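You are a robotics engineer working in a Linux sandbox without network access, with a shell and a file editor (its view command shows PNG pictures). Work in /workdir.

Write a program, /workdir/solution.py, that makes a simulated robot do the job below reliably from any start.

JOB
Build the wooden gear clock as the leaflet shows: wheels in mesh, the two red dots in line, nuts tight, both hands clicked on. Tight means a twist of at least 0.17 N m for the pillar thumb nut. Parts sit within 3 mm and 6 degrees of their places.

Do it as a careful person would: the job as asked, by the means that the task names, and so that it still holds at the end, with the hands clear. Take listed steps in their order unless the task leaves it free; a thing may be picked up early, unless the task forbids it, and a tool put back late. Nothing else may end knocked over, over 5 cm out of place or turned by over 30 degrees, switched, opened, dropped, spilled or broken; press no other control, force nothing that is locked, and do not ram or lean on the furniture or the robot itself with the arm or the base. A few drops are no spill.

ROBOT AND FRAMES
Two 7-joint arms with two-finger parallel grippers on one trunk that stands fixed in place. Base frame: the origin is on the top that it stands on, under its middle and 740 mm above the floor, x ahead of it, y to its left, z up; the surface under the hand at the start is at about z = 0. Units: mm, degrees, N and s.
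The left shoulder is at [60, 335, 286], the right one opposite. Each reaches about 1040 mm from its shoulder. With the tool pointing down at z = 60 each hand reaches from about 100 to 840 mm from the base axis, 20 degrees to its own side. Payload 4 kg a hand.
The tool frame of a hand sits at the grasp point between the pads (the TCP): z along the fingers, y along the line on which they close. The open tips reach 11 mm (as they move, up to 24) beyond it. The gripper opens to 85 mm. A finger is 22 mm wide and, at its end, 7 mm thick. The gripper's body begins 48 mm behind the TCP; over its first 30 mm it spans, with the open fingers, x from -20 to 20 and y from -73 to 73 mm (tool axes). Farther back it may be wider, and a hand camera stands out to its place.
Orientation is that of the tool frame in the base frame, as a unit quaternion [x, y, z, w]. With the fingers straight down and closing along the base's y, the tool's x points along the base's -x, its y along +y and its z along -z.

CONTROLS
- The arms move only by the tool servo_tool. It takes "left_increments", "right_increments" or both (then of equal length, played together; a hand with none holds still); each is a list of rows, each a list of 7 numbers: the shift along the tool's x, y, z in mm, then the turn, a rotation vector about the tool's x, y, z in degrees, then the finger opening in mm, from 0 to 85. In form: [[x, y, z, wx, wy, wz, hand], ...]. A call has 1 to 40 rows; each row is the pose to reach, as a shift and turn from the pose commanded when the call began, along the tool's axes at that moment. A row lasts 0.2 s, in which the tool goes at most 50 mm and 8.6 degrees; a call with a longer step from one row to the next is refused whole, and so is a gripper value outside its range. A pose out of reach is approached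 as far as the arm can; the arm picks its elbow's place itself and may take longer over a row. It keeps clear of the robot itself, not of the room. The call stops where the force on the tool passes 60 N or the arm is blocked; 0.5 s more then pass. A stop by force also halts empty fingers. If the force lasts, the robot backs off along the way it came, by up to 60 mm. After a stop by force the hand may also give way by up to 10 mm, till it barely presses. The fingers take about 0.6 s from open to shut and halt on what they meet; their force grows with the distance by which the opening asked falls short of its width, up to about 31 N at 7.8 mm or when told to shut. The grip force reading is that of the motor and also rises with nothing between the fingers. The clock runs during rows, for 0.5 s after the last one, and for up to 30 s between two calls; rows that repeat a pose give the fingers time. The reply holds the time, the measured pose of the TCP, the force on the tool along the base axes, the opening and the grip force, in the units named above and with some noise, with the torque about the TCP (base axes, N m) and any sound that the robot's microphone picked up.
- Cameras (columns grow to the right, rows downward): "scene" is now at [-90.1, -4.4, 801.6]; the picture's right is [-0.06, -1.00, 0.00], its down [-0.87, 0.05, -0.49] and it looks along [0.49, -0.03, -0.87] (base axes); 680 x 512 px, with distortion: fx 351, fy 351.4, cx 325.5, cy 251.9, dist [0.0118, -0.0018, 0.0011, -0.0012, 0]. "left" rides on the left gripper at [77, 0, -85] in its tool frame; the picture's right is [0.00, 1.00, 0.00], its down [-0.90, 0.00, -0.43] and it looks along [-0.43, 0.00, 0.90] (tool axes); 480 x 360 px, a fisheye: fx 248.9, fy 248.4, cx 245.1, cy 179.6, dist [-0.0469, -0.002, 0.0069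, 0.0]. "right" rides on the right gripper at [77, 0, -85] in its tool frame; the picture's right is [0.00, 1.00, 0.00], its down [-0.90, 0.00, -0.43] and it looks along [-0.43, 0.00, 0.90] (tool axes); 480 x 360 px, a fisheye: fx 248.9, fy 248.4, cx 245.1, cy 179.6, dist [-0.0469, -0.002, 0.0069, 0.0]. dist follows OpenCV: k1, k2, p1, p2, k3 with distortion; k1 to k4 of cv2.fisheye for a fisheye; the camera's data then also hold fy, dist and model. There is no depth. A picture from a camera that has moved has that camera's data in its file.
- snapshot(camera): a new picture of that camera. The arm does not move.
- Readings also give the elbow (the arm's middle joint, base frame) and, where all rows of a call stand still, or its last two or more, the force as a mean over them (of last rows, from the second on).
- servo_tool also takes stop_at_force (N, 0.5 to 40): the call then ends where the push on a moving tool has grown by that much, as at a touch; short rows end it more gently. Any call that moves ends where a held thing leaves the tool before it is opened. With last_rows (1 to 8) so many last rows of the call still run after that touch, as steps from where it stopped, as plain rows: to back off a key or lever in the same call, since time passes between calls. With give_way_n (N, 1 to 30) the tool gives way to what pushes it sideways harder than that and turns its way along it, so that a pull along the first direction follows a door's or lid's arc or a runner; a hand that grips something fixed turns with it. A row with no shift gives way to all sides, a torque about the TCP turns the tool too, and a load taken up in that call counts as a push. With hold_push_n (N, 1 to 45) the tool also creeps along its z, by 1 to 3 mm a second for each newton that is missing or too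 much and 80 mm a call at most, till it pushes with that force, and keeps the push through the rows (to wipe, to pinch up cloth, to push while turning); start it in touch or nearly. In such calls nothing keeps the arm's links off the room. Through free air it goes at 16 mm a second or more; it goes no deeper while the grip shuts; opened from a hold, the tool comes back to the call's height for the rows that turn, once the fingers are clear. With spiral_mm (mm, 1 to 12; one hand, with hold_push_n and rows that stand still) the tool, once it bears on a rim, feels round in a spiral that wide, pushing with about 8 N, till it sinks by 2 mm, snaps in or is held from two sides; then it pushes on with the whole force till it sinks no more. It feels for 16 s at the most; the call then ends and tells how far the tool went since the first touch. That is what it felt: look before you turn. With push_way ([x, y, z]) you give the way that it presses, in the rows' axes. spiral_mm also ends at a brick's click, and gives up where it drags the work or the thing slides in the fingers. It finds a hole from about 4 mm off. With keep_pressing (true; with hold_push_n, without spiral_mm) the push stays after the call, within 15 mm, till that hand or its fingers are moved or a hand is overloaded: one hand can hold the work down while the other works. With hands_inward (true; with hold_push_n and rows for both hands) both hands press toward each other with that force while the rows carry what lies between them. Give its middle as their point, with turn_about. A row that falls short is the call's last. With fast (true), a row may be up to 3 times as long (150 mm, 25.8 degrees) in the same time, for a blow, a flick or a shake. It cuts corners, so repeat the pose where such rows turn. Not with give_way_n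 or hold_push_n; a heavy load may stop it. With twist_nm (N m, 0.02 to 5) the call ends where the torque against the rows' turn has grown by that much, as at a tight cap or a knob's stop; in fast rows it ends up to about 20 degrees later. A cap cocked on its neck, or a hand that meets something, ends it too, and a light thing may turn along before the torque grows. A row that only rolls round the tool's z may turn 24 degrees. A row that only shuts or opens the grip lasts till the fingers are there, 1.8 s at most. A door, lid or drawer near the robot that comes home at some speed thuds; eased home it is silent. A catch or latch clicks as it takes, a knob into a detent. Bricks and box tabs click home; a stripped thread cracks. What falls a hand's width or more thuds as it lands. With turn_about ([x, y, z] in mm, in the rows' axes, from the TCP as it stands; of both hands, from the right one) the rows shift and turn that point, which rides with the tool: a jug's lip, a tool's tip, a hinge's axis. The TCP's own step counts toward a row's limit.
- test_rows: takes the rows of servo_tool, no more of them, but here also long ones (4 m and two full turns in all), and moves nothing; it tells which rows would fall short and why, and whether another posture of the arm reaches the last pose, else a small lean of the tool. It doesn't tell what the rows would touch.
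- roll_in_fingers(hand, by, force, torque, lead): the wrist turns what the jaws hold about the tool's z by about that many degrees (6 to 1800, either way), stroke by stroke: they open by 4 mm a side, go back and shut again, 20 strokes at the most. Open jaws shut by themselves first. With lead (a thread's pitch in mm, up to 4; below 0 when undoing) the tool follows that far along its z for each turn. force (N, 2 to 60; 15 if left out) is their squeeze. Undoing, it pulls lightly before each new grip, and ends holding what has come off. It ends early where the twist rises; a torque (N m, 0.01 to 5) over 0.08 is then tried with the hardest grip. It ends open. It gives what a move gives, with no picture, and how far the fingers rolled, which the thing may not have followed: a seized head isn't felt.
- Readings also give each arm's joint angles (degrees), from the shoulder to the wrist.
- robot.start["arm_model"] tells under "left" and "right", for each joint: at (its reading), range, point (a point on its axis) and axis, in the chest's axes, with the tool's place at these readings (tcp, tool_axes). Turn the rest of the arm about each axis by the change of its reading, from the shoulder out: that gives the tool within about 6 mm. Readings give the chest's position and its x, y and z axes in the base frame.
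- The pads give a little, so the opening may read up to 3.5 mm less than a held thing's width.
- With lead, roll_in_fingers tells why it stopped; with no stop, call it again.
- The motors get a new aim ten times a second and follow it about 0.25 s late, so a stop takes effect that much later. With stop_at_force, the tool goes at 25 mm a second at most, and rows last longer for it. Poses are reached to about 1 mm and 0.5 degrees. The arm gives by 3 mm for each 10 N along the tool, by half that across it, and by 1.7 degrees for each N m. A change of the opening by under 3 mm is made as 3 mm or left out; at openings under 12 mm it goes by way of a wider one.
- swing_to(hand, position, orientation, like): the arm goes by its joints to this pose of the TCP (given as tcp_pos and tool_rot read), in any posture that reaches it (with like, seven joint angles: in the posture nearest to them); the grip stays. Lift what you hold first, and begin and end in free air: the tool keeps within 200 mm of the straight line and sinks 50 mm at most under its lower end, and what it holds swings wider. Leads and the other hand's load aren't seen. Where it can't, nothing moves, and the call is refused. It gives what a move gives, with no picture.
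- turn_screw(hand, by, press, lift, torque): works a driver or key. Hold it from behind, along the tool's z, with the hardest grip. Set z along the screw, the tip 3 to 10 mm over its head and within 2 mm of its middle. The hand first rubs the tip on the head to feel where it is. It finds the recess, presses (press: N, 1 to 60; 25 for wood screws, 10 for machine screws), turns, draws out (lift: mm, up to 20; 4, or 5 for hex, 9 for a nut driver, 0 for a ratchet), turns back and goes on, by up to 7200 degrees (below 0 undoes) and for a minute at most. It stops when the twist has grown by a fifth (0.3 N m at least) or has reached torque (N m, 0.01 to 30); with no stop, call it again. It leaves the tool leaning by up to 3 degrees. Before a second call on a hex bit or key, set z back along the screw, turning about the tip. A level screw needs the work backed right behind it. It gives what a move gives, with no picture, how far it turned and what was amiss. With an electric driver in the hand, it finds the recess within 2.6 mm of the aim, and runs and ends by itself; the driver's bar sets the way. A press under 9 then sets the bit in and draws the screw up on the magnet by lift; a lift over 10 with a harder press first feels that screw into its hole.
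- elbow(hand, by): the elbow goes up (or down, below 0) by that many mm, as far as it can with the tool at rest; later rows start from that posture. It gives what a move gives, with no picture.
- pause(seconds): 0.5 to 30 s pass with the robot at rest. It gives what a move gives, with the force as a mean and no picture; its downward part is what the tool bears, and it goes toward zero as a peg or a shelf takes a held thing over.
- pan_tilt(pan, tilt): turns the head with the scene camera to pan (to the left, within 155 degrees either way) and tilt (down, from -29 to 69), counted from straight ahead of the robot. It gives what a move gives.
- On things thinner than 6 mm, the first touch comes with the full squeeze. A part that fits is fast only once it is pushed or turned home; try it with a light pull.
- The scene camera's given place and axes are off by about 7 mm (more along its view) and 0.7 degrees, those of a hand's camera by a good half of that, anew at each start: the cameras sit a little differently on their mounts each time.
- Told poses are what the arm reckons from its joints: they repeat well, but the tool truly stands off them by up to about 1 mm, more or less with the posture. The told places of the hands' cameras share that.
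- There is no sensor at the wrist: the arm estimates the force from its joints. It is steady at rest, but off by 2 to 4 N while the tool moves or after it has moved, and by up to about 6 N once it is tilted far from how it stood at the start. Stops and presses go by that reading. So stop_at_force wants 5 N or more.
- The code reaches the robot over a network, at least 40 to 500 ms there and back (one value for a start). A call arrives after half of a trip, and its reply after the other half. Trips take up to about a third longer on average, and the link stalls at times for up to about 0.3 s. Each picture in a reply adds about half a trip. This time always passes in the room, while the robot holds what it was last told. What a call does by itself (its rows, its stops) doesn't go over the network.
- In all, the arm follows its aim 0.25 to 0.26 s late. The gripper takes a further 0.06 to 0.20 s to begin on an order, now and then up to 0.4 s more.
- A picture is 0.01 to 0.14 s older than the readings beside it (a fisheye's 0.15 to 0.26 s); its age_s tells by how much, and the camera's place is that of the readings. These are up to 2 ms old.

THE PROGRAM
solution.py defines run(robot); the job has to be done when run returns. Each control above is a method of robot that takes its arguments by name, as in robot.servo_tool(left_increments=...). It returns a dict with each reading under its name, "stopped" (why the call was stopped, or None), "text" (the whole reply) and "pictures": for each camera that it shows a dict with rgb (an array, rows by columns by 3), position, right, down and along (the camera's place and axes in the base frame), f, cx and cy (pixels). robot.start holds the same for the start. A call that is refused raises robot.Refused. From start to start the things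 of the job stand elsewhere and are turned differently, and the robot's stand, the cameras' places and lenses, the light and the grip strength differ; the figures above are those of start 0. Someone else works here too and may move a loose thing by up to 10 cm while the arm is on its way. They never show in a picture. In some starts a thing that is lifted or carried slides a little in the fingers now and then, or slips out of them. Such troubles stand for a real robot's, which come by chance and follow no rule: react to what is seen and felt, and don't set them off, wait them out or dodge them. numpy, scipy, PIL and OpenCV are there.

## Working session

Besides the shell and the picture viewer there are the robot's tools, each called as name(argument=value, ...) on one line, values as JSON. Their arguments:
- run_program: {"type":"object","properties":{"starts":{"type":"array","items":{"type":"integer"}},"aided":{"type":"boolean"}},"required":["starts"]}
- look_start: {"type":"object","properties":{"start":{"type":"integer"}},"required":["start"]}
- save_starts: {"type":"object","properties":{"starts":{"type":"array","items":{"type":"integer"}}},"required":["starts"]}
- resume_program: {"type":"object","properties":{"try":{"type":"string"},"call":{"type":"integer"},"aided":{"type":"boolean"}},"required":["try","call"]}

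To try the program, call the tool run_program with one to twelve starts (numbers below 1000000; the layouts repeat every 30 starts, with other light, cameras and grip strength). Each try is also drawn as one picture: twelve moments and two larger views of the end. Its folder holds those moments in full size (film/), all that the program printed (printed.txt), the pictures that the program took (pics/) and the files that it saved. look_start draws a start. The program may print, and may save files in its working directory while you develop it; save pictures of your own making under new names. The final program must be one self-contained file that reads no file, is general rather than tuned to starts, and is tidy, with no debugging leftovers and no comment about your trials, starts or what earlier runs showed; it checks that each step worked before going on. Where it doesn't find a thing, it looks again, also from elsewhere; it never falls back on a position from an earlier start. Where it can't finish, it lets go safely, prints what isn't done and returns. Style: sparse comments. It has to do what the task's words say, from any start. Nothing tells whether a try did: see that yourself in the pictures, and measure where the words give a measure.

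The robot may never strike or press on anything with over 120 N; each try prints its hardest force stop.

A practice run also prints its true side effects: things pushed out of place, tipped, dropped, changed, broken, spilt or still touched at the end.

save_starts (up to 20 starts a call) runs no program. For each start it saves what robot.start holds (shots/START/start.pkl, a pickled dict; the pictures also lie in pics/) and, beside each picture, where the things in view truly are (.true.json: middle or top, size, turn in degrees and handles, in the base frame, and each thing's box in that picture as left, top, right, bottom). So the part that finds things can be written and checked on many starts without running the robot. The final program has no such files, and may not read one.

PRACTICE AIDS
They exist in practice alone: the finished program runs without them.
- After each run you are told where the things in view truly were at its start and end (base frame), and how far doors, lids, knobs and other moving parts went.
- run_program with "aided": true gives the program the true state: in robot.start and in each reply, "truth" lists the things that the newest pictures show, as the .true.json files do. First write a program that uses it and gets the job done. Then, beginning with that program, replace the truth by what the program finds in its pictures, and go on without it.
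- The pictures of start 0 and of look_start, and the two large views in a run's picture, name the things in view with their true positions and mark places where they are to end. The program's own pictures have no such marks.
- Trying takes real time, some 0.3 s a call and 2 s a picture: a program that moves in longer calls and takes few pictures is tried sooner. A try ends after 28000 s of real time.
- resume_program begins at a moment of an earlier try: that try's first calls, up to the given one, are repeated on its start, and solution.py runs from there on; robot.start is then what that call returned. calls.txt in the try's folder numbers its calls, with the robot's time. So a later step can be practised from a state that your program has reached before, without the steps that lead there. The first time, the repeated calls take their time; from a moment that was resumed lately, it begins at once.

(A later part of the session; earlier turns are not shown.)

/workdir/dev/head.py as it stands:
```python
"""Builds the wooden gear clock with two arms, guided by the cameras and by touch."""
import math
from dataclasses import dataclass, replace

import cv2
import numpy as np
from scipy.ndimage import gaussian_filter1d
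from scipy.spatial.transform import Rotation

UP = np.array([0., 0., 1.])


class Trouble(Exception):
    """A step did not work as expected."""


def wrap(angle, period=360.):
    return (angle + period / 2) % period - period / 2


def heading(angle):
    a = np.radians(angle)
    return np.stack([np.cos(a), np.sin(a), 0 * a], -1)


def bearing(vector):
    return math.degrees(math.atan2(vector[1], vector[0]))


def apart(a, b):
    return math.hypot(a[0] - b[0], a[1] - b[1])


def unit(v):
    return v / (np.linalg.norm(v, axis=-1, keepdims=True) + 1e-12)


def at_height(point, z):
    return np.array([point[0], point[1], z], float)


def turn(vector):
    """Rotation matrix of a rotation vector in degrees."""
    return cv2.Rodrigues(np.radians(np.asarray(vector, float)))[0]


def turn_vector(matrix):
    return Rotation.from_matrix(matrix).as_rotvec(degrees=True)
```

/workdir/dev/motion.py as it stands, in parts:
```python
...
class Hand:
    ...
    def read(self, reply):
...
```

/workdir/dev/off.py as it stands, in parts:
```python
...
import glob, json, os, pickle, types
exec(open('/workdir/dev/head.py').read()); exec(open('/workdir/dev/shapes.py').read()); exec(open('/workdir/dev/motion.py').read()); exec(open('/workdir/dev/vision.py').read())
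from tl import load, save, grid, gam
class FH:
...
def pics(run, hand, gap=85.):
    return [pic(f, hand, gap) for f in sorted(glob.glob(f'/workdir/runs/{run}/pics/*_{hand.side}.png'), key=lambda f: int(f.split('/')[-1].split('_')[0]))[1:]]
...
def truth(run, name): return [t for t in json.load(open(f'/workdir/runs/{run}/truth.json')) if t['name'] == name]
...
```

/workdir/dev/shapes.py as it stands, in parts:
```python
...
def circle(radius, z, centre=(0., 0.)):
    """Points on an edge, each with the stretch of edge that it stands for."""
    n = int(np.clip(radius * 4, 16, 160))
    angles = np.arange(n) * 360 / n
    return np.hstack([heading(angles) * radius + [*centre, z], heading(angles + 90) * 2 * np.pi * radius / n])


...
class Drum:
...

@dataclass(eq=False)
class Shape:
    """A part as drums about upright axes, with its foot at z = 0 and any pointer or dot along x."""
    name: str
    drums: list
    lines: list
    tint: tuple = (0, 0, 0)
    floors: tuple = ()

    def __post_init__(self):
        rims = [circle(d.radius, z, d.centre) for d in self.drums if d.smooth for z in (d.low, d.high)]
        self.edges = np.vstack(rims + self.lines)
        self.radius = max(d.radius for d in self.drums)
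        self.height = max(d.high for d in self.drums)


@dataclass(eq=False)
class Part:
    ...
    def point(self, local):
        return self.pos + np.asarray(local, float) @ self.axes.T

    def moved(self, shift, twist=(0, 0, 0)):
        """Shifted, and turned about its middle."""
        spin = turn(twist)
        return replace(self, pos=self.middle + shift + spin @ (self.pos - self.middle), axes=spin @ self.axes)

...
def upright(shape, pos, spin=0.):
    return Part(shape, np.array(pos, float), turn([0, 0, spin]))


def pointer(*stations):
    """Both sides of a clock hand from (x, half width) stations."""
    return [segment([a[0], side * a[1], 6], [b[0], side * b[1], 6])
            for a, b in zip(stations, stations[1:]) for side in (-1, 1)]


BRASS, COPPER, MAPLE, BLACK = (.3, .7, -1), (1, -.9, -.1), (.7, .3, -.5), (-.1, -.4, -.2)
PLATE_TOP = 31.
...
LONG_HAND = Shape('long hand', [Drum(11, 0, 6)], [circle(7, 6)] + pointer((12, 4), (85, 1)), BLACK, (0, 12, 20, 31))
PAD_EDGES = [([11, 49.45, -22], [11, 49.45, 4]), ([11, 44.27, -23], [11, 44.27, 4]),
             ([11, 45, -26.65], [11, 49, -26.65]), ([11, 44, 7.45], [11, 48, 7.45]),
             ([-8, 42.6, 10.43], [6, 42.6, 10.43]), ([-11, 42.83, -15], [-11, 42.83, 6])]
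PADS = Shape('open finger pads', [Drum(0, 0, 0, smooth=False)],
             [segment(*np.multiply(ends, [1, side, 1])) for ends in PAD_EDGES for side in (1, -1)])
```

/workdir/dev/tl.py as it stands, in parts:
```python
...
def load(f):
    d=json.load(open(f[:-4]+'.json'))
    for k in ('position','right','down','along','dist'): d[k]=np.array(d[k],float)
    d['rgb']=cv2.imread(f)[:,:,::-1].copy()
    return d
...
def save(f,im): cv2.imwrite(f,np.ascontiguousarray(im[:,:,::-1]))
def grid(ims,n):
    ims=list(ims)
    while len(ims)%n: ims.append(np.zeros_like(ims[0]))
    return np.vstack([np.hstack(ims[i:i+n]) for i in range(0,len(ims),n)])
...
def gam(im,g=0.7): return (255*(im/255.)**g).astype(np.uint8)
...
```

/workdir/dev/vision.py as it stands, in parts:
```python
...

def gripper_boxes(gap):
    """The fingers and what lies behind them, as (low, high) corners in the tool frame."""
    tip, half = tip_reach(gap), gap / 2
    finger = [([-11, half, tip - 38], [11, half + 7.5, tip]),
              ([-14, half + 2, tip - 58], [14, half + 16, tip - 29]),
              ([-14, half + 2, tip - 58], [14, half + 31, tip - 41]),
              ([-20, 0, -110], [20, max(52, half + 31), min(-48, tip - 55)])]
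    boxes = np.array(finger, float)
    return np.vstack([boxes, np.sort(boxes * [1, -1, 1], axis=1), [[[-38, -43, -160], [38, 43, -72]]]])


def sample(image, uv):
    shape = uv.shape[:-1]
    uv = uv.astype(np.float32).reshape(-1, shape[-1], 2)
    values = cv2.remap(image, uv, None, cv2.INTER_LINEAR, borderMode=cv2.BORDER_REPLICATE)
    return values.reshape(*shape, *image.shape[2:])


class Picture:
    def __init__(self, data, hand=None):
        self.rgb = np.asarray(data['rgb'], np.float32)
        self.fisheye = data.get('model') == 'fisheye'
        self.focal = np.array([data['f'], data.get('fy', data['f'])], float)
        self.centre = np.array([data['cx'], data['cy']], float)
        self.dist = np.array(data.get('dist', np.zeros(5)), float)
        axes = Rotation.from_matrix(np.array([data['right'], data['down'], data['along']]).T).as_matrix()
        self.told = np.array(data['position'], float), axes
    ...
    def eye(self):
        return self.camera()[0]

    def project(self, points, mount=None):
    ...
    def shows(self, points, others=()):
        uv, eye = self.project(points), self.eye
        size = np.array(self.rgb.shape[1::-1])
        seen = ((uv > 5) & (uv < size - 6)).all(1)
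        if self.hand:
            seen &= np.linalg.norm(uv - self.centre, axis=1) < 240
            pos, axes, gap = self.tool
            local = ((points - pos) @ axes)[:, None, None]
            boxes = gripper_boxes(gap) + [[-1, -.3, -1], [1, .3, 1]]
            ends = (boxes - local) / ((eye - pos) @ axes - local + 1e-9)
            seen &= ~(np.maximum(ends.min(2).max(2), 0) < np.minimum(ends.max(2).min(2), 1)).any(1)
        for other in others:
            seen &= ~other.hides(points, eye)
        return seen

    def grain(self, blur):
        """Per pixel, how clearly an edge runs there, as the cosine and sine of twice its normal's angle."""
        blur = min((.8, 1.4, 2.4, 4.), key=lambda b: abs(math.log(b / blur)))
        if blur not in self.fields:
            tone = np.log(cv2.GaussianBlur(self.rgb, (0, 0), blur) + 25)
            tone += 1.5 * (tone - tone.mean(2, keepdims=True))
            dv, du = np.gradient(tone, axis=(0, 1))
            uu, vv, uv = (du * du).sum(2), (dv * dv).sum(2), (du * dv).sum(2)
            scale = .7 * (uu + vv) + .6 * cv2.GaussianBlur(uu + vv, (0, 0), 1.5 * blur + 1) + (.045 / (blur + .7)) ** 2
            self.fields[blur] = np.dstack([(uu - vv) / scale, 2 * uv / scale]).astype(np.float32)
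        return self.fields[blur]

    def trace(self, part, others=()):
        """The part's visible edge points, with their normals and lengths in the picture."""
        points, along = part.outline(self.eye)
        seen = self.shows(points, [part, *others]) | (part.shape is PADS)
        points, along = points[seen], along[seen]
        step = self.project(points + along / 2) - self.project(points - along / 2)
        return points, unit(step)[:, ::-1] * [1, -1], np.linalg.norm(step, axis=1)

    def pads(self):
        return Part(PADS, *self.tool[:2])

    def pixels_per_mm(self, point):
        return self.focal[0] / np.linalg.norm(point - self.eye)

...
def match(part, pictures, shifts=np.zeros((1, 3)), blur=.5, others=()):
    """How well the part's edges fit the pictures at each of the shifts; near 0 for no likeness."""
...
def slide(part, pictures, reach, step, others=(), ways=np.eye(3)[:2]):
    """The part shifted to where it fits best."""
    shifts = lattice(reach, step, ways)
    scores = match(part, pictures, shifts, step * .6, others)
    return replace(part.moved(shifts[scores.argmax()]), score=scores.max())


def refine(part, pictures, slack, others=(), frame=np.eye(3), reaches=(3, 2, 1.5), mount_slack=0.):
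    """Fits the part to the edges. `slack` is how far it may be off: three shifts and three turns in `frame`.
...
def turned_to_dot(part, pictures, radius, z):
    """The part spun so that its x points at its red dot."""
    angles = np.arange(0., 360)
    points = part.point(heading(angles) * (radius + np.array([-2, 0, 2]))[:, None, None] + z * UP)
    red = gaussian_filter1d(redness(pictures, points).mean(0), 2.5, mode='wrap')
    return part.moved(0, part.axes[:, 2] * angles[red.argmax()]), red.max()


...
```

View /workdir/v/a.png

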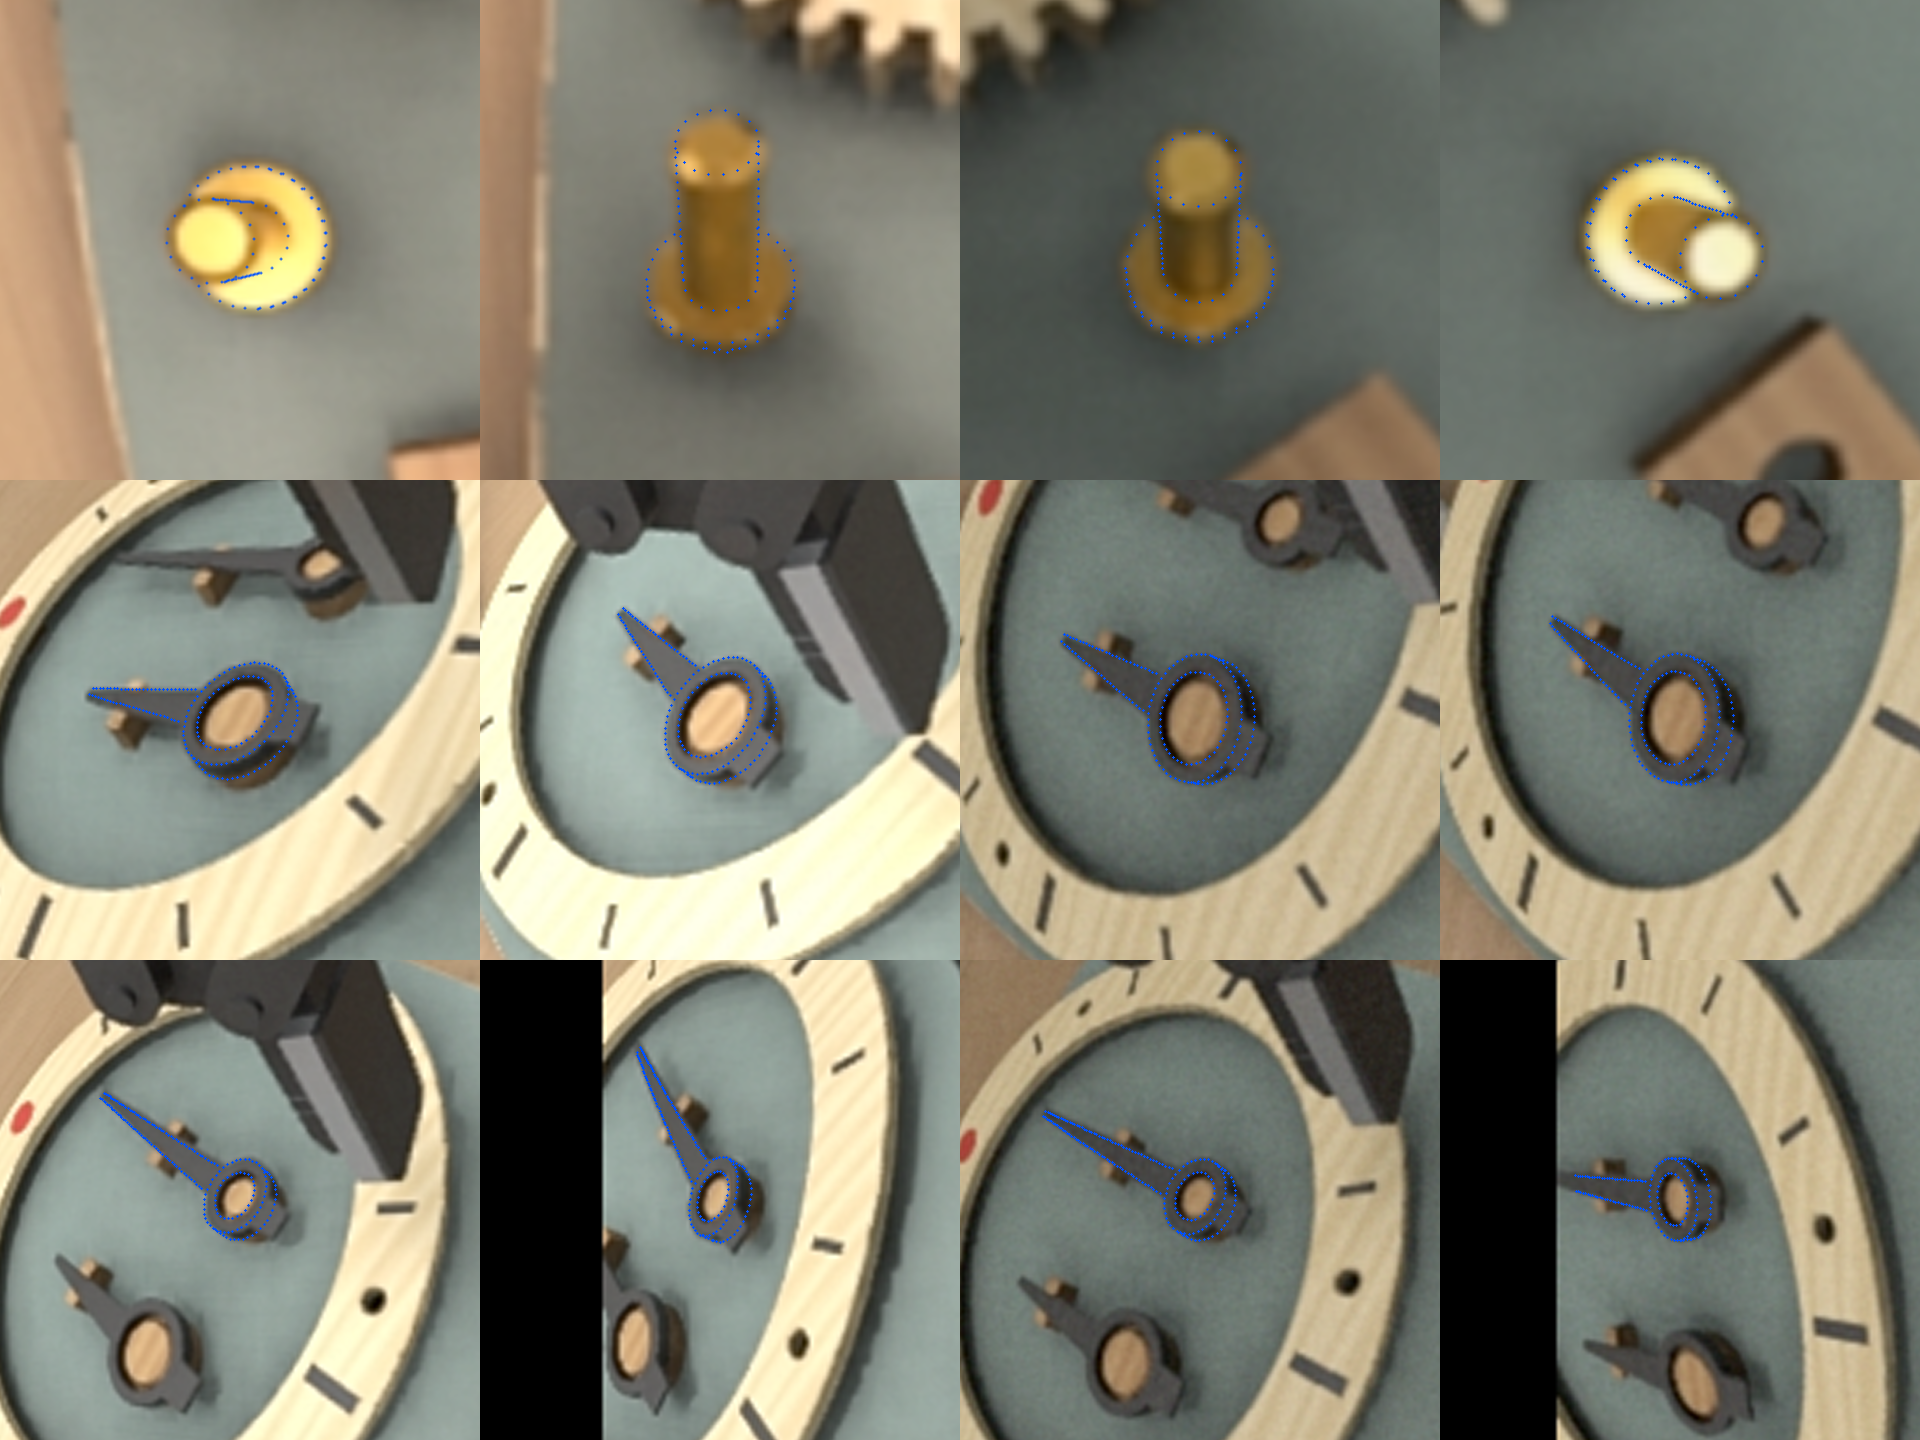

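```bash
cd /workdir/dev && python3 - <<'E'
s=open('shapes.py').read()
a=s.index('@dataclass(eq=False)\nclass Shape'); b=s.index('@dataclass(eq=False)\nclass Part')
s=s[:a]+'''@dataclass(eq=False)
class Shape:
    """A part as drums about upright axes, with its foot at z = 0 and any pointer or dot along x."""
    name: str
    drums: list
    rims: list          # (radius, z) of the round edges about its axis
    marks: list = ()    # the edges that show how it is turned
    floors: tuple = ()  # heights at which it may rest
    tint: tuple = ()    # weights of log red, green and blue that make it stand out

    def __post_init__(self):
        self.edges = np.vstack([circle(*rim) for rim in self.rims] + list(self.marks))
        self.radius = max(d.radius for d in self.drums)
        self.height = max(d.high for d in self.drums)


'''+s[b:]
a=s.index('BRASS, COPPER'); b=s.index('PAD_EDGES =')
s=s[:a]+'''BRASS, COPPER = (.2, .8, -1), (1, -.9, -.1)
PLATE_TOP = 31.
DOT = heading(0.) * 66
HOLE = heading(135.) * 60
STUDS = [heading(angle) * 92.5 for angle in (-45., 75., -165.)]

PLATE = Shape('back plate',
              [Drum(112, 15, 31, smooth=False), Drum(9, 31, 32.5), Drum(4.65, 32.5, 67)]
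              + [Drum(3, 31, 69, centre=tuple(s[:2])) for s in STUDS],
              [(112, 31), (9, 32.5), (4.65, 32.5), (4.65, 67)],
              [circle(5, 31, DOT[:2]), circle(5, 31, HOLE[:2])] + [circle(3, 31, s[:2]) for s in STUDS], (0,))
CANNON = Shape('cannon pinion', [Drum(17.5, 0, 8.5, smooth=False), Drum(7.7, 8.5, 45), Drum(7, 45, 52)],
               [(4.3, 52), (6.8, 52), (7.7, 45), (7.7, 8.5)], (), (0, 15, 31), COPPER)
PIN = Shape('arbor pin', [Drum(4.65, 0, 8), Drum(9, 8, 9.8), Drum(4.65, 9.8, 35.5)],
            [(4.5, 35.2), (9, 9.6), (4.65, 9.8), (4.5, .5)], (), (0, 13, 31), BRASS)
MINUTE_WHEEL = Shape('minute wheel', [Drum(47.5, 0, 8.2, smooth=False), Drum(15, 8.2, 20.2, smooth=False)],
                     [(32.8, 8.3), (4.9, 20.3)], (), (0, 12, 20, 31))
HOUR_WHEEL = Shape('hour wheel', [Drum(50.5, 0, 8.2, smooth=False), Drum(12.35, 8.2, 29), Drum(11.25, 29, 35)],
                   [(35.8, 8.3), (18.3, 8.3), (12.35, 8.6), (12.2, 29), (11.25, 35), (8.15, 35)], (), (0, 12, 20, 31))
PILLAR = Shape('ring pillar', [Drum(8.6, 0, 24)], [(8.6, 24), (3.4, 24), (8.6, 0), (3.4, 0)], (), (0, 13.5, 31), COPPER)
RING = Shape('chapter ring', [Drum(104.9, 0, 6, bore=79.8, smooth=False)], [(104.9, 6), (79.8, 6)],
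             [circle(7, 6, (92.5, 0))] + [circle(3.5, 6, s[:2]) for s in STUDS], (12, 20))
NUT = Shape('thumb nut', [Drum(10.8, 0, 11)], [(10.85, 11), (3, 11), (10.75, 0), (3, 0)], (), (0, 13.5, 31), BRASS)
SHORT_HAND = Shape('short hand', [Drum(15.5, 0, 6)], [(15.5, 6), (11, 6), (15.5, .3)],
                   pointer((16, 5), (58, 1)), (0, 12, 20, 31))
LONG_HAND = Shape('long hand', [Drum(11.5, 0, 6)], [(11.4, 6), (6.9, 6), (11.5, .3)],
                  pointer((12, 4), (85, 1)), (0, 12, 20, 31))
'''+s[b:]
s=s.replace("[Drum(0, 0, 0, smooth=False)],\n","[Drum(0, 0, 0)], [],\n")
open('shapes.py','w').write(s)
s=open('vision.py').read()
a=s.index('    def grain(self, blur):'); b=s.index('    def trace(')
s=s[:a]+'''    def grain(self, blur):
        blur = min((.8, 1.4, 2.4, 4.), key=lambda b: abs(math.log(b / blur)))
        if blur not in self.fields:
            self.fields[blur] = grain(self.rgb, blur)
        return self.fields[blur]

    def plan(self, z):
        """The work area at height z as seen from straight above, and where the picture covers it."""
        uv = self.project(GROUND + np.float32(z * UP))
        return sample(self.rgb, uv), self.covers(uv)

    def covers(self, uv):
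        inside = ((uv > 5) & (uv < np.array(self.rgb.shape[1::-1]) - 6)).all(-1)
        return inside & (np.linalg.norm(uv - self.centre, axis=-1) < 240) if self.fisheye else inside

'''+s[b:]
s=s.replace('''        uv, eye = self.project(points), self.eye
        size = np.array(self.rgb.shape[1::-1])
        seen = ((uv > 5) & (uv < size - 6)).all(1)
        if self.hand:
            seen &= np.linalg.norm(uv - self.centre, axis=1) < 240
''','''        seen, eye = self.covers(self.project(points)), self.eye
        if self.hand:
''')
s=s.replace('''class Picture:''','''def grain(rgb, blur):
    """Per pixel, how clearly an edge runs there, as the cosine and sine of twice its normal's angle."""
    tone = np.log(cv2.GaussianBlur(rgb, (0, 0), blur) + 25)
    tone += 1.5 * (tone - tone.mean(2, keepdims=True))
    dv, du = np.gradient(tone, axis=(0, 1))
    uu, vv, uv = (du * du).sum(2), (dv * dv).sum(2), (du * dv).sum(2)
    scale = .7 * (uu + vv) + .6 * cv2.GaussianBlur(uu + vv, (0, 0), 1.5 * blur + 1) + (.045 / (blur + .7)) ** 2
    return np.dstack([(uu - vv) / scale, 2 * uv / scale]).astype(np.float32)


class Picture:''')
s=s.replace('''def gripper_boxes''','''GRID = 1.5
GROUND = np.stack(np.meshgrid(np.arange(40, 640, GRID), np.arange(-640, 640, GRID), 0), -1)[:, :, 0].astype(np.float32)


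def gripper_boxes''')
s+='''

def peaks(field, least, count):
    top = (field >= cv2.dilate(field, np.ones((9, 9)))) & (field > least)
    return GROUND[top][np.argsort(-field[top])[:count]].astype(float)


def round_faces(shape, pictures, floor):
    """Places where the first of the shape's rims, and those level with it, may be."""
    z = shape.rims[0][1]
    reach = round(shape.rims[0][0] / GRID) + 3
    u, v = np.meshgrid(*[np.arange(-reach, reach + 1) * GRID] * 2)
    band = sum(np.exp(-((np.hypot(u, v) - r) / 1.2) ** 2) for r, level in shape.rims if level == z)
    twice = 2 * np.arctan2(v, u)
    total = weight = 0
    for picture in pictures:
        rgb, covered = picture.plan(floor + z)
        field = grain(rgb, .7) * covered[..., None]
        total = total + sum(cv2.filter2D(field[..., i], -1, band * wave(twice) / band.sum())
                            for i, wave in enumerate((np.cos, np.sin)))
        weight = weight + covered
    return [upright(shape, at_height(p, floor)) for p in peaks(np.float32(total / np.sqrt(weight + .5)), .2, 6)]


def tinted_spots(shape, picture):
    rgb, covered = picture.plan(20)
    tone = cv2.GaussianBlur(np.log(rgb + 25) @ np.float32(shape.tint), (0, 0), 1.5)
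    standout = cv2.morphologyEx(tone, cv2.MORPH_TOPHAT, np.ones((21, 21)))
    return peaks(cv2.GaussianBlur(standout, (0, 0), 3) * covered, .1, 6) + 20 * UP


def tint_standout(part, pictures):
    """How much more the part has of its material's colour than what lies around it."""
    best = 0.
    for picture in pictures:
        size = picture.pixels_per_mm(part.middle)
        if picture.shows(part.middle[None])[0]:
            line = picture.project(part.point(np.outer(np.linspace(.15, .85, 8), UP * part.shape.height)))
            ring = heading(np.arange(0., 360, 15))[:, :2] * size
            inner, outer = (np.log(sample(picture.rgb, uv) + 25) @ part.shape.tint for uv in (
                line[:, None] + ring * .7 * part.shape.drums[-1].radius, line.mean(0) + ring * 28))
            best = max(best, np.median(inner) - np.percentile(outer, 35))
    return best


def nearest_views(pictures, point, count=3):
    showing = [picture for picture in pictures if picture.shows(point[None])[0]]
    return sorted(showing, key=lambda picture: np.linalg.norm(picture.eye - point))[:count]


def spun(part, pictures, others=()):
    """The part spun about its axis to where its marks fit."""
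    if part.shape in (PLATE, RING):
        return turned_to_dot(part, pictures, *((66, 31) if part.shape is PLATE else (92.5, 6)))[0]
    turns = [part.moved(0, part.axes[:, 2] * angle) for angle in range(0, 360, 3)]
    return max(turns, key=lambda turned: match(turned, pictures, blur=1.2, others=others)[0])


def settle(part, pictures, others=(), slack=(3, 3, 4, 3, 3, 3)):
    """The part fitted to the pictures from a guess that is a few millimetres off."""
    part = slide(part, pictures, 4, 1, others)
    return refine(part, pictures, np.array(slack, float), others)


def standing(shape, pictures, others=()):
    core, found = replace(shape, marks=()), []
    for floor in shape.floors:
        for guess in round_faces(core, pictures, floor):
            views = nearest_views(pictures, guess.point(UP * shape.height)) or pictures
            part = settle(guess, views, others)
            if shape.marks and part.score > .25:
                part = settle(spun(replace(part, shape=shape), views, others), views, others)
            found.append(replace(part, shape=shape))
    return found


def lying(shape, pictures, spot, eye, others=()):
    """The best fit of the shape on its side, somewhere on the ray from `eye` through `spot`."""
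    radius, best = (shape.radius + shape.drums[-1].radius) / 2, None
    droop = 0 if len(shape.drums) == 1 else 11
    for floor in (0, 12, PLATE_TOP):
        middle = eye + (spot - eye) * (eye[2] - floor - radius) / (eye[2] - spot[2])
        views = nearest_views(pictures, middle)
        for angle in range(0, 360 if droop else 180, 20):
            axes = turn([0, 0, angle]) @ turn([0, 90 + droop, 0])
            part = slide(Part(shape, middle - axes[:, 2] * shape.height / 2, axes), views, 9, 1.5, others)
            if best is None or part.score > best[0].score:
                best = part, views
    return refine(best[0], best[1], np.array([4, 4, 6, 25, 25, 25.]), others, reaches=(5, 4, 3, 2, 1.5)) if best[1] else best[0]
'''
open('vision.py','w').write(s)
E
cat > t6.py <<'E'
from off import *
import sys,time
MS=pickle.load(open('ms.pkl','rb'))
NM={'cannon':(CANNON,'cannon pinion'),'pin':(PIN,'brass arbor pin'),'minute':(MINUTE_WHEEL,'minute wheel'),'hour':(HOUR_WHEEL,'hour wheel'),'pillar':(PILLAR,'ring pillar'),'nut':(NUT,'pillar thumb nut'),'short':(SHORT_HAND,'short black pointer'),'long':(LONG_HAND,'long black pointer'),'ring':(RING,'chapter ring')}
for key in sys.argv[1:]:
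  sh,name=NM[key]; side='left' if key in('cannon','pin','minute','hour') else 'right'
  for (run,sd),(m,pp,pa) in MS.items():
    if sd!=side: continue
    H=FH(side); H.mount=m; P=pics(run,H); P=[P[0],P[4],P[5],P[6]]; t0=time.time()
    F=standing(sh,P); t1=time.time()
    if sh.tint:
        done=[f.middle for f in F if f.score>.5]
        for p in P:
            for s in tinted_spots(sh,p):
                if any(np.linalg.norm(np.cross(unit(s-p.eye),d-p.eye))<20 for d in done): continue
                f=lying(sh,P,s,p.eye); F.append(f); done.append(f.middle)
    K=[]
    for f in sorted(F,key=lambda f:-f.score):
        if all(apart(f.middle,k.middle)>12 for k in K): K.append(f)
    T=truth(run,name); out=''
    for f in K[:len(T)+3]:
        d=min(T,key=lambda t:apart(t['centre'],f.middle)); e=np.linalg.norm(f.middle-d['centre'])
        ok=e<(5 if key not in('short','long') else 36)
        out+=' | %s%.2f'%('*' if ok else '',f.score)+(' t%.2f'%tint_standout(f,nearest_views(P,f.middle)) if sh.tint else '')+(' e%.1f tl%.0f/%d'%(e,f.tilt,d['tilt']) if ok else ' %s tl%.0f'%(f.middle.round().astype(int),f.tilt))
    print(key,run[9:],'%.1f %.1fs'%(t1-t0,time.time()-t1),out)
E
OMP_NUM_THREADS=1 python3 t6.py cannon pin minute hour > /tmp/a.txt & OMP_NUM_THREADS=1 python3 t6.py pillar nut short long ring > /tmp/b.txt; wait; cat /tmp/a.txt /tmp/b.txt
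```

```text
cannon 1 1.7 2.9s  | 0.52 t0.50 [ 247 -236   56] tl2 | *0.50 t0.54 e2.9 tl1/0 | 0.45 t0.43 [ 247 -159   42] tl98 | 0.33 t0.35 [287 346  17] tl110
cannon 15 1.6 4.1s  | 0.50 t0.51 [ 200 -138   56] tl2 | *0.45 t0.59 e3.1 tl2/0 | 0.43 t0.49 [202 -75  19] tl2 | 0.42 t0.42 [211 -64  44] tl108
cannon 20 1.6 3.5s  | *0.56 t0.57 e1.7 tl1/0 | 0.51 t0.47 [ 240 -179   56] tl2 | 0.43 t0.32 [246 -92  57] tl2 | 0.39 t0.44 [ 242 -123   24] tl117
cannon 25 1.6 2.7s  | *0.51 t0.53 e2.1 tl1/0 | 0.43 t0.50 [ 193 -257   43] tl101 | 0.41 t0.21 [ 278 -288   45] tl112 | 0.37 t0.49 [ 193 -330   57] tl3
cannon 4 1.5 3.0s  | *0.53 t0.57 e2.3 tl1/0 | 0.44 t0.46 [ 182 -304   46] tl102 | 0.43 t0.48 [ 182 -209   43] tl106 | 0.41 t0.01 [265 101  15] tl99
cannon 5 1.6 3.0s  | *0.53 t0.55 e1.1 tl1/0 | 0.41 t0.44 [ 248 -197   57] tl2 | 0.39 t0.37 [ 248 -224   58] tl1 | 0.35 t0.17 [ 264 -342   40] tl1
pin 1 1.7 3.2s  | *0.59 t0.73 e3.1 tl1/0 | 0.47 t0.85 [316 -20  48] tl3 | 0.40 t0.46 [ 222 -366   40] tl78 | 0.39 t0.29 [271 203  19] tl82
pin 15 1.6 3.4s  | 0.54 t0.75 [262  84  40] tl1 | 0.35 t0.29 [223 274  19] tl89 | 0.33 t0.30 [199 -78  21] tl4 | 0.28 t0.45 [359 293  31] tl2
pin 20 1.5 3.8s  | 0.70 t0.70 [334  45  42] tl2 | *0.47 t0.64 e1.5 tl95/99 | 0.37 t0.30 [268 232  19] tl88 | 0.31 t0.20 [ 248 -126   37] tl107
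pin 25 1.7 3.5s  | *0.66 t0.75 e2.8 tl1/0 | 0.46 t0.68 [213 -94  49] tl3 | 0.40 t0.29 [225 112  19] tl86 | 0.30 t0.23 [380 179  25] tl83
pin 4 1.5 3.4s  | 0.50 t0.83 [267 -50  48] tl3 | *0.44 t0.62 e4.5 tl102/99 | 0.41 t0.31 [207 134  19] tl89 | 0.34 t0.03 [324 241  27] tl92
pin 5 1.4 2.8s  | *0.64 t0.73 e1.4 tl1/0 | 0.47 t0.79 [315 -62  47] tl3 | 0.35 t0.31 [254 128  21] tl97 | 0.34 t0.02 [374 235  22] tl94
minute 1 2.0 0.0s  | *0.57 e2.8 tl1/0 | 0.45 [558 -97  30] tl4 | 0.38 [409 294  31] tl4 | 0.37 [578 100  43] tl5
minute 15 1.9 0.0s  | *0.61 e3.7 tl2/0 | 0.61 [519 223  31] tl1 | 0.50 [496   8  40] tl3 | 0.40 [353 401  32] tl3
minute 20 2.0 0.0s  | *0.63 e2.1 tl1/0 | 0.49 [542  25  37] tl3 | 0.46 [561  28  30] tl7 | 0.37 [554 243  40] tl1
minute 25 2.0 0.0s  | *0.64 e1.8 tl1/0 | 0.45 [358 209  36] tl5 | 0.41 [554 -53  10] tl1 | 0.36 [512 -33  41] tl1
minute 4 2.0 0.0s  | *0.66 e2.0 tl0/0 | 0.44 [ 494 -161   31] tl4 | 0.40 [524  33  44] tl2 | 0.34 [349 244  32] tl3
minute 5 2.1 0.0s  | *0.65 e1.9 tl0/0 | 0.41 [540 -65  27] tl3 | 0.39 [538 150  43] tl1 | 0.39 [398 233  38] tl4
hour 1 2.5 0.0s  | *0.57 e2.9 tl0/0 | 0.28 [557 -99  35] tl3 | 0.27 [563 108  50] tl2 | 0.26 [ 576 -100   19] tl2
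hour 15 2.4 0.0s  | *0.53 e3.5 tl0/0 | 0.35 [517   3  29] tl3 | 0.29 [503   8  50] tl3 | 0.26 [502 199  48] tl1
hour 20 2.5 0.0s  | *0.60 e1.5 tl0/0 | 0.27 [546  25  48] tl2 | 0.27 [560 229  49] tl2 | 0.27 [562  30  37] tl4
hour 25 2.4 0.0s  | *0.56 e2.7 tl0/0 | 0.28 [ 497 -237   47] tl2 | 0.26 [371 230  20] tl2 | 0.25 [516 -45  51] tl5
hour 4 2.4 0.0s  | *0.58 e2.4 tl0/0 | 0.27 [512  35  49] tl5 | 0.27 [ 503 -165   40] tl1 | 0.25 [ 489 -162   50] tl2
hour 5 2.5 0.0s  | *0.59 e1.6 tl0/0 | 0.29 [537 -64  48] tl2 | 0.24 [553 138  29] tl2 | 0.24 [551 -65  39] tl1
pillar 1 1.7 1.7s  | *0.75 t0.54 e1.3 tl1/0 | *0.74 t0.54 e1.5 tl1/0 | *0.72 t0.52 e1.3 tl0/0 | 0.50 t0.34 [ 371 -249   13] tl5 | 0.40 t0.08 [319 -16  20] tl2 | 0.39 t0.36 [ 249 -216   16] tl6
pillar 15 1.7 1.6s  | *0.77 t0.53 e1.7 tl0/0 | *0.75 t0.51 e0.9 tl1/0 | *0.75 t0.54 e2.1 tl1/0 | 0.48 t0.33 [ 321 -149   12] tl3 | 0.41 t0.11 [261  85  19] tl4 | 0.41 t0.32 [ 200 -115   16] tl2
pillar 20 1.5 1.8s  | *0.75 t0.53 e2.1 tl1/0 | *0.74 t0.54 e2.6 tl1/0 | *0.71 t0.54 e1.7 tl0/0 | 0.47 t0.33 [ 361 -202   12] tl2 | 0.43 t0.10 [336  44  17] tl2 | 0.40 t0.34 [ 237 -242   12] tl4
pillar 25 1.6 1.4s  | *0.74 t0.51 e1.8 tl1/0 | *0.73 t0.51 e2.1 tl2/0 | *0.68 t0.56 e1.3 tl1/0 | 0.48 t0.34 [ 321 -349   11] tl4 | 0.39 t0.36 [ 198 -313   16] tl2 | 0.38 t0.35 [ 196 -395   13] tl3
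pillar 4 1.7 1.5s  | *0.74 t0.53 e1.7 tl0/0 | *0.71 t0.53 e1.2 tl1/0 | *0.61 t0.52 e1.3 tl1/0 | 0.51 t0.33 [ 304 -297   13] tl4 | 0.41 t0.36 [ 182 -343   15] tl5 | 0.40 t0.36 [ 180 -262   16] tl5
pillar 5 1.7 1.4s  | *0.74 t0.52 e1.3 tl1/0 | *0.73 t0.51 e1.7 tl1/0 | *0.69 t0.49 e1.5 tl1/0 | 0.47 t0.33 [ 371 -299   12] tl1 | 0.39 t0.09 [316 -58  18] tl2 | 0.38 t0.35 [ 246 -347   11] tl2
nut 1 1.7 2.0s  | *0.77 t0.63 e1.4 tl1/0 | *0.75 t0.66 e1.5 tl1/0 | *0.64 t0.42 e1.3 tl92/90 | 0.51 t0.28 [ 374 -249   17] tl2 | 0.44 t0.32 [ 248 -254   33] tl4 | 0.43 t0.13 [ 371 -301   20] tl1
nut 15 1.6 1.2s  | *0.81 t0.64 e1.8 tl2/0 | *0.78 t0.68 e2.0 tl0/0 | *0.70 t0.38 e2.0 tl0/0 | 0.53 t0.29 [ 321 -147   18] tl4 | 0.43 t0.15 [ 321 -201   18] tl1 | 0.43 t0.34 [ 198 -153   33] tl4
nut 20 1.6 1.7s  | *0.79 t0.66 e2.8 tl1/0 | *0.77 t0.68 e2.1 tl2/0 | *0.74 t0.43 e3.7 tl1/0 | 0.51 t0.28 [ 360 -203   19] tl3 | 0.48 t0.26 [ 233 -302    5] tl2 | 0.42 t0.16 [ 357 -254   17] tl3
nut 25 1.7 1.3s  | *0.80 t0.61 e1.8 tl2/0 | *0.77 t0.60 e2.0 tl0/0 | *0.76 t0.47 e2.1 tl2/0 | 0.50 t0.28 [ 324 -349   16] tl1 | 0.44 t0.16 [ 320 -400   18] tl5 | 0.43 t0.33 [ 195 -274   23] tl90
nut 4 1.6 1.9s  | *0.74 t0.63 e1.7 tl2/0 | *0.74 t0.65 e1.8 tl0/0 | *0.72 t0.41 e1.9 tl2/0 | 0.51 t0.29 [ 303 -294   17] tl2 | 0.44 t0.14 [ 303 -348   19] tl5 | 0.35 t0.32 [ 181 -305   37] tl3
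nut 5 1.7 1.7s  | *0.79 t0.62 e1.9 tl1/0 | *0.77 t0.63 e1.8 tl1/0 | *0.67 t0.40 e0.7 tl0/0 | 0.47 t0.28 [ 372 -297   18] tl2 | 0.47 t0.32 [ 266 -379   21] tl3 | 0.42 t0.13 [ 369 -351   18] tl3
short 1 9.0 0.0s  | *0.54 e17.8 tl5/0 | 0.39 [ 367 -300   20] tl2 | 0.37 [ 392 -368   23] tl2 | 0.36 [ 249 -215   23] tl2
short 15 8.4 0.0s  | *0.58 e16.5 tl8/0 | 0.40 [ 342 -268   22] tl1 | 0.39 [ 317 -200   20] tl5 | 0.36 [ 199 -114   22] tl1
short 20 7.9 0.0s  | *0.54 e16.7 tl1/0 | 0.39 [ 241 -161   22] tl3 | 0.38 [ 376 -323   16] tl2 | 0.38 [ 355 -254   17] tl5
short 25 8.1 0.0s  | *0.52 e17.8 tl6/0 | 0.42 [ 342 -470   20] tl1 | 0.41 [ 317 -401   18] tl4 | 0.40 [ 367 -469   20] tl1
short 4 7.3 0.0s  | *0.51 e17.5 tl6/0 | 0.40 [ 350 -416   22] tl4 | 0.40 [ 181 -263   22] tl3 | 0.39 [ 300 -348   18] tl1
short 5 7.6 0.0s  | *0.54 e18.5 tl7/0 | 0.40 [ 366 -350   19] tl3 | 0.39 [ 416 -419   21] tl2 | 0.38 [ 391 -418   23] tl4
long 1 9.7 0.0s  | *0.55 e32.7 tl3/0 | 0.47 [ 371 -248   25] tl5 | 0.46 [ 496 -274   24] tl3 | 0.44 [ 249 -214   22] tl7
long 15 8.9 0.0s  | *0.59 e31.7 tl9/0 | 0.48 [ 321 -148   25] tl4 | 0.47 [ 445 -174   25] tl2 | 0.45 [ 200 -115   18] tl6
long 20 9.1 0.0s  | *0.55 e33.2 tl4/0 | 0.47 [ 485 -234   23] tl4 | 0.45 [436 407   4] tl2 | 0.45 [ 148 -332   -2] tl5
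long 25 10.4 0.0s  | *0.56 e33.4 tl6/0 | 0.48 [ 446 -374   23] tl3 | 0.47 [ 321 -348   25] tl6 | 0.44 [ 198 -314   21] tl6
long 4 9.6 0.0s  | *0.55 e34.4 tl7/0 | 0.48 [ 429 -321   23] tl3 | 0.47 [ 303 -296   25] tl5 | 0.45 [ 181 -343   20] tl2
long 5 10.3 0.0s  | *0.55 e34.4 tl3/0 | 0.47 [ 496 -325   23] tl3 | 0.46 [ 371 -299   25] tl6 | 0.45 [ 221 -393   16] tl5
ring 1 1.7 0.0s  | *0.96 e1.0 tl0/0 | 0.28 [ 408 -300   23] tl1 | 0.27 [ 402 -248   22] tl1 | 0.24 [ 382 -288   22] tl0
ring 15 1.7 0.0s  | *0.94 e1.1 tl0/0 | 0.30 [ 358 -149   22] tl1 | 0.28 [ 339 -153   22] tl1 | 0.27 [ 358 -200   22] tl1
ring 20 1.7 0.0s  | *0.96 e1.7 tl0/0 | 0.28 [ 399 -204   22] tl1 | 0.26 [ 391 -259   16] tl2 | 0.25 [ 381 -206   22] tl1
ring 25 1.7 0.0s  | *0.95 e1.5 tl0/0 | 0.29 [ 359 -349   21] tl1 | 0.28 [ 357 -400   22] tl1 | 0.24 [ 331 -387   22] tl1
ring 4 1.8 0.0s  | *0.92 e1.5 tl0/0 | 0.30 [ 341 -296   22] tl1 | 0.28 [ 342 -347   22] tl0 | 0.26 [ 323 -299   19] tl2
ring 5 1.7 0.0s  | *0.97 e1.1 tl0/0 | 0.28 [ 408 -299   22] tl0 | 0.28 [ 408 -350   22] tl1 | 0.25 [ 394 -300   19] tl1
```

```bash
cd /workdir/dev && cat > t7.py <<'E'
from off import *
MS=pickle.load(open('ms.pkl','rb'))
NM={'cannon':(CANNON,'cannon pinion'),'pin':(PIN,'brass arbor pin'),'minute':(MINUTE_WHEEL,'minute wheel'),'hour':(HOUR_WHEEL,'hour wheel'),'pillar':(PILLAR,'ring pillar'),'nut':(NUT,'pillar thumb nut'),'short':(SHORT_HAND,'short black pointer'),'long':(LONG_HAND,'long black pointer'),'ring':(RING,'chapter ring')}
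PT={'cannon':[(7.8,25),(5.6,52)],'pin':[(4.7,22),(7,9.9)],'minute':[(37,8.3),(8,20.3)],'hour':[(40,8.3),(12.4,18)],'pillar':[(8.7,12),(6,24)],'nut':[(7,11),(10.9,5)],'short':[(13.2,6)],'long':[(9.2,6)],'ring':[(85,6),(70,-8)]}
ims={}; C={}
for key,(sh,name) in NM.items():
  side='left' if key in('cannon','pin','minute','hour') else 'right'
  for (run,sd),(m,pp,pa) in MS.items():
    if sd!=side: continue
    H=FH(side); H.mount=m; P=pics(run,H)
    for t in truth(run,name):
      if t['tilt']: continue
      q=upright(sh,[*t['centre'][:2],t['foot_top_z'][0]+pp[2]],t['yaw']+90)
      if key in('short','long'): q.pos=q.pos-q.axes[:,0]*(17.5 if key=='short' else 32.5)
      V=nearest_views(P,q.middle,5); q=slide(q,V,4,.5); q=refine(q,V,[2,2,0,0,0,0])
      for p in V:
        w=np.log(sample(p.rgb,p.project(p.pads().point([[11,s*47,z] for s in(1,-1) for z in range(-20,2,3)])))+10).mean(0); w-=w.mean()
        lum=np.median(np.log(p.rgb[20:200:4,60:420:4]+10).mean(2))
        for r,z in PT[key]:
            X=q.point(circle(r,z)[:,:3]); X=X[p.shows(X,[q])]
            if len(X)>3:
                c=np.median(np.log(sample(p.rgb,p.project(X))+10),0)-w; C.setdefault((key,r),[]).append([c[0]-c[1],c[1]-c[2],c.mean()-lum])
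        if key=='ring':
            for nm,X in(('walnut',circle(85,31)[:,:3]+pp),('table',circle(124,0)[:,:3]+pp)):
              X=X[p.shows(X)]
              if len(X)>30: c=np.median(np.log(sample(p.rgb,p.project(X))+10),0)-w; C.setdefault((nm,0),[]).append([c[0]-c[1],c[1]-c[2],c.mean()-lum])
      for nm,z in {'cannon':[('c',8.5)],'minute':[('m',8.3),('p',20.3)],'hour':[('h',8.3)]}.get(key,[]):
        if run[9:] not in('1','25','15'): continue
        R=sh.radius+4 if nm!='p' else 20; p=max(V,key=lambda p:unit(p.eye-q.pos)[2]); g=np.linspace(-R,R,400); u,v=np.meshgrid(g,-g)
        im=gam(sample(p.rgb,p.project(q.point(np.dstack([u,v,0*u+z])))),.8).copy()
        for r in np.arange(5,R,5): cv2.circle(im,(200,200),int(r*200/R),(0,0,255),1)
        cv2.line(im,(200,200),(400,200),(0,0,255)); ims[run,nm]=im
save('../v/a.png',grid([ims[k] for k in sorted(ims)][:8],4))
for k,v in C.items(): print(k,len(v),np.percentile(v,[3,20,50,80,97],axis=0).T.round(2).tolist())
E
OMP_NUM_THREADS=1 python3 t7.py
```

```text
('cannon', 7.8) 30 [[0.3, 0.36, 0.38, 0.42, 0.45], [0.15, 0.22, 0.29, 0.33, 0.38], [-0.76, -0.71, -0.6, -0.49, -0.37]]
('cannon', 5.6) 29 [[0.26, 0.3, 0.33, 0.36, 0.42], [0.1, 0.12, 0.17, 0.22, 0.29], [-0.6, -0.46, -0.23, -0.07, 0.09]]
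('pin', 4.7) 15 [[0.09, 0.12, 0.16, 0.2, 0.22], [0.5, 0.55, 0.64, 0.78, 0.83], [-0.63, -0.56, -0.47, 0.01, 0.15]]
('pin', 7) 15 [[-0.11, -0.01, 0.17, 0.2, 0.24], [0.12, 0.49, 0.63, 0.7, 0.79], [-0.55, -0.36, -0.24, 0.38, 0.69]]
('minute', 37) 30 [[-0.07, 0.01, 0.04, 0.05, 0.07], [0.1, 0.13, 0.15, 0.18, 0.19], [0.17, 0.35, 0.44, 0.5, 0.62]]
('minute', 8) 29 [[0.27, 0.33, 0.36, 0.39, 0.41], [0.1, 0.16, 0.21, 0.27, 0.29], [-0.59, -0.36, -0.22, -0.12, 0.02]]
('hour', 40) 30 [[-0.05, 0.02, 0.04, 0.06, 0.08], [0.15, 0.16, 0.18, 0.19, 0.22], [0.18, 0.26, 0.36, 0.49, 0.64]]
('hour', 12.4) 30 [[0.07, 0.09, 0.09, 0.11, 0.12], [0.22, 0.24, 0.26, 0.27, 0.28], [-0.36, -0.27, -0.17, -0.08, 0.09]]
('pillar', 8.7) 90 [[0.13, 0.21, 0.27, 0.35, 0.41], [0.11, 0.16, 0.2, 0.28, 0.41], [-0.86, -0.72, -0.58, -0.45, -0.24]]
('pillar', 6) 90 [[0.27, 0.32, 0.39, 0.42, 0.48], [0.12, 0.17, 0.26, 0.31, 0.36], [-0.56, -0.26, -0.03, 0.08, 0.25]]
('nut', 7) 84 [[-0.08, -0.0, 0.16, 0.2, 0.23], [-0.02, 0.18, 0.7, 0.74, 0.77], [-0.36, -0.24, 0.12, 0.6, 0.84]]
('nut', 10.9) 84 [[-0.02, 0.02, 0.06, 0.24, 0.39], [0.15, 0.28, 0.43, 0.62, 0.98], [-0.95, -0.71, -0.58, -0.18, 0.44]]
('short', 13.2) 30 [[-0.04, -0.03, -0.01, 0.0, 0.03], [-0.03, -0.02, 0.01, 0.03, 0.1], [-0.63, -0.56, -0.47, -0.41, -0.39]]
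('long', 9.2) 30 [[-0.05, -0.03, -0.01, 0.0, 0.02], [-0.02, -0.01, 0.01, 0.03, 0.08], [-0.69, -0.62, -0.56, -0.44, -0.28]]
('ring', 85) 30 [[0.0, 0.04, 0.07, 0.09, 0.1], [0.17, 0.19, 0.21, 0.22, 0.24], [0.35, 0.42, 0.48, 0.54, 0.6]]
('ring', 70) 30 [[-0.17, -0.14, -0.13, -0.12, -0.11], [-0.01, 0.0, 0.03, 0.04, 0.05], [-0.23, -0.19, -0.06, -0.01, 0.09]]
('table', 0) 17 [[0.14, 0.16, 0.18, 0.19, 0.23], [0.14, 0.21, 0.24, 0.25, 0.26], [-0.2, -0.14, -0.03, 0.0, 0.05]]
('walnut', 0) 6 [[0.16, 0.17, 0.21, 0.29, 0.3], [0.1, 0.11, 0.19, 0.25, 0.28], [-0.27, -0.24, -0.15, -0.15, -0.13]]
```

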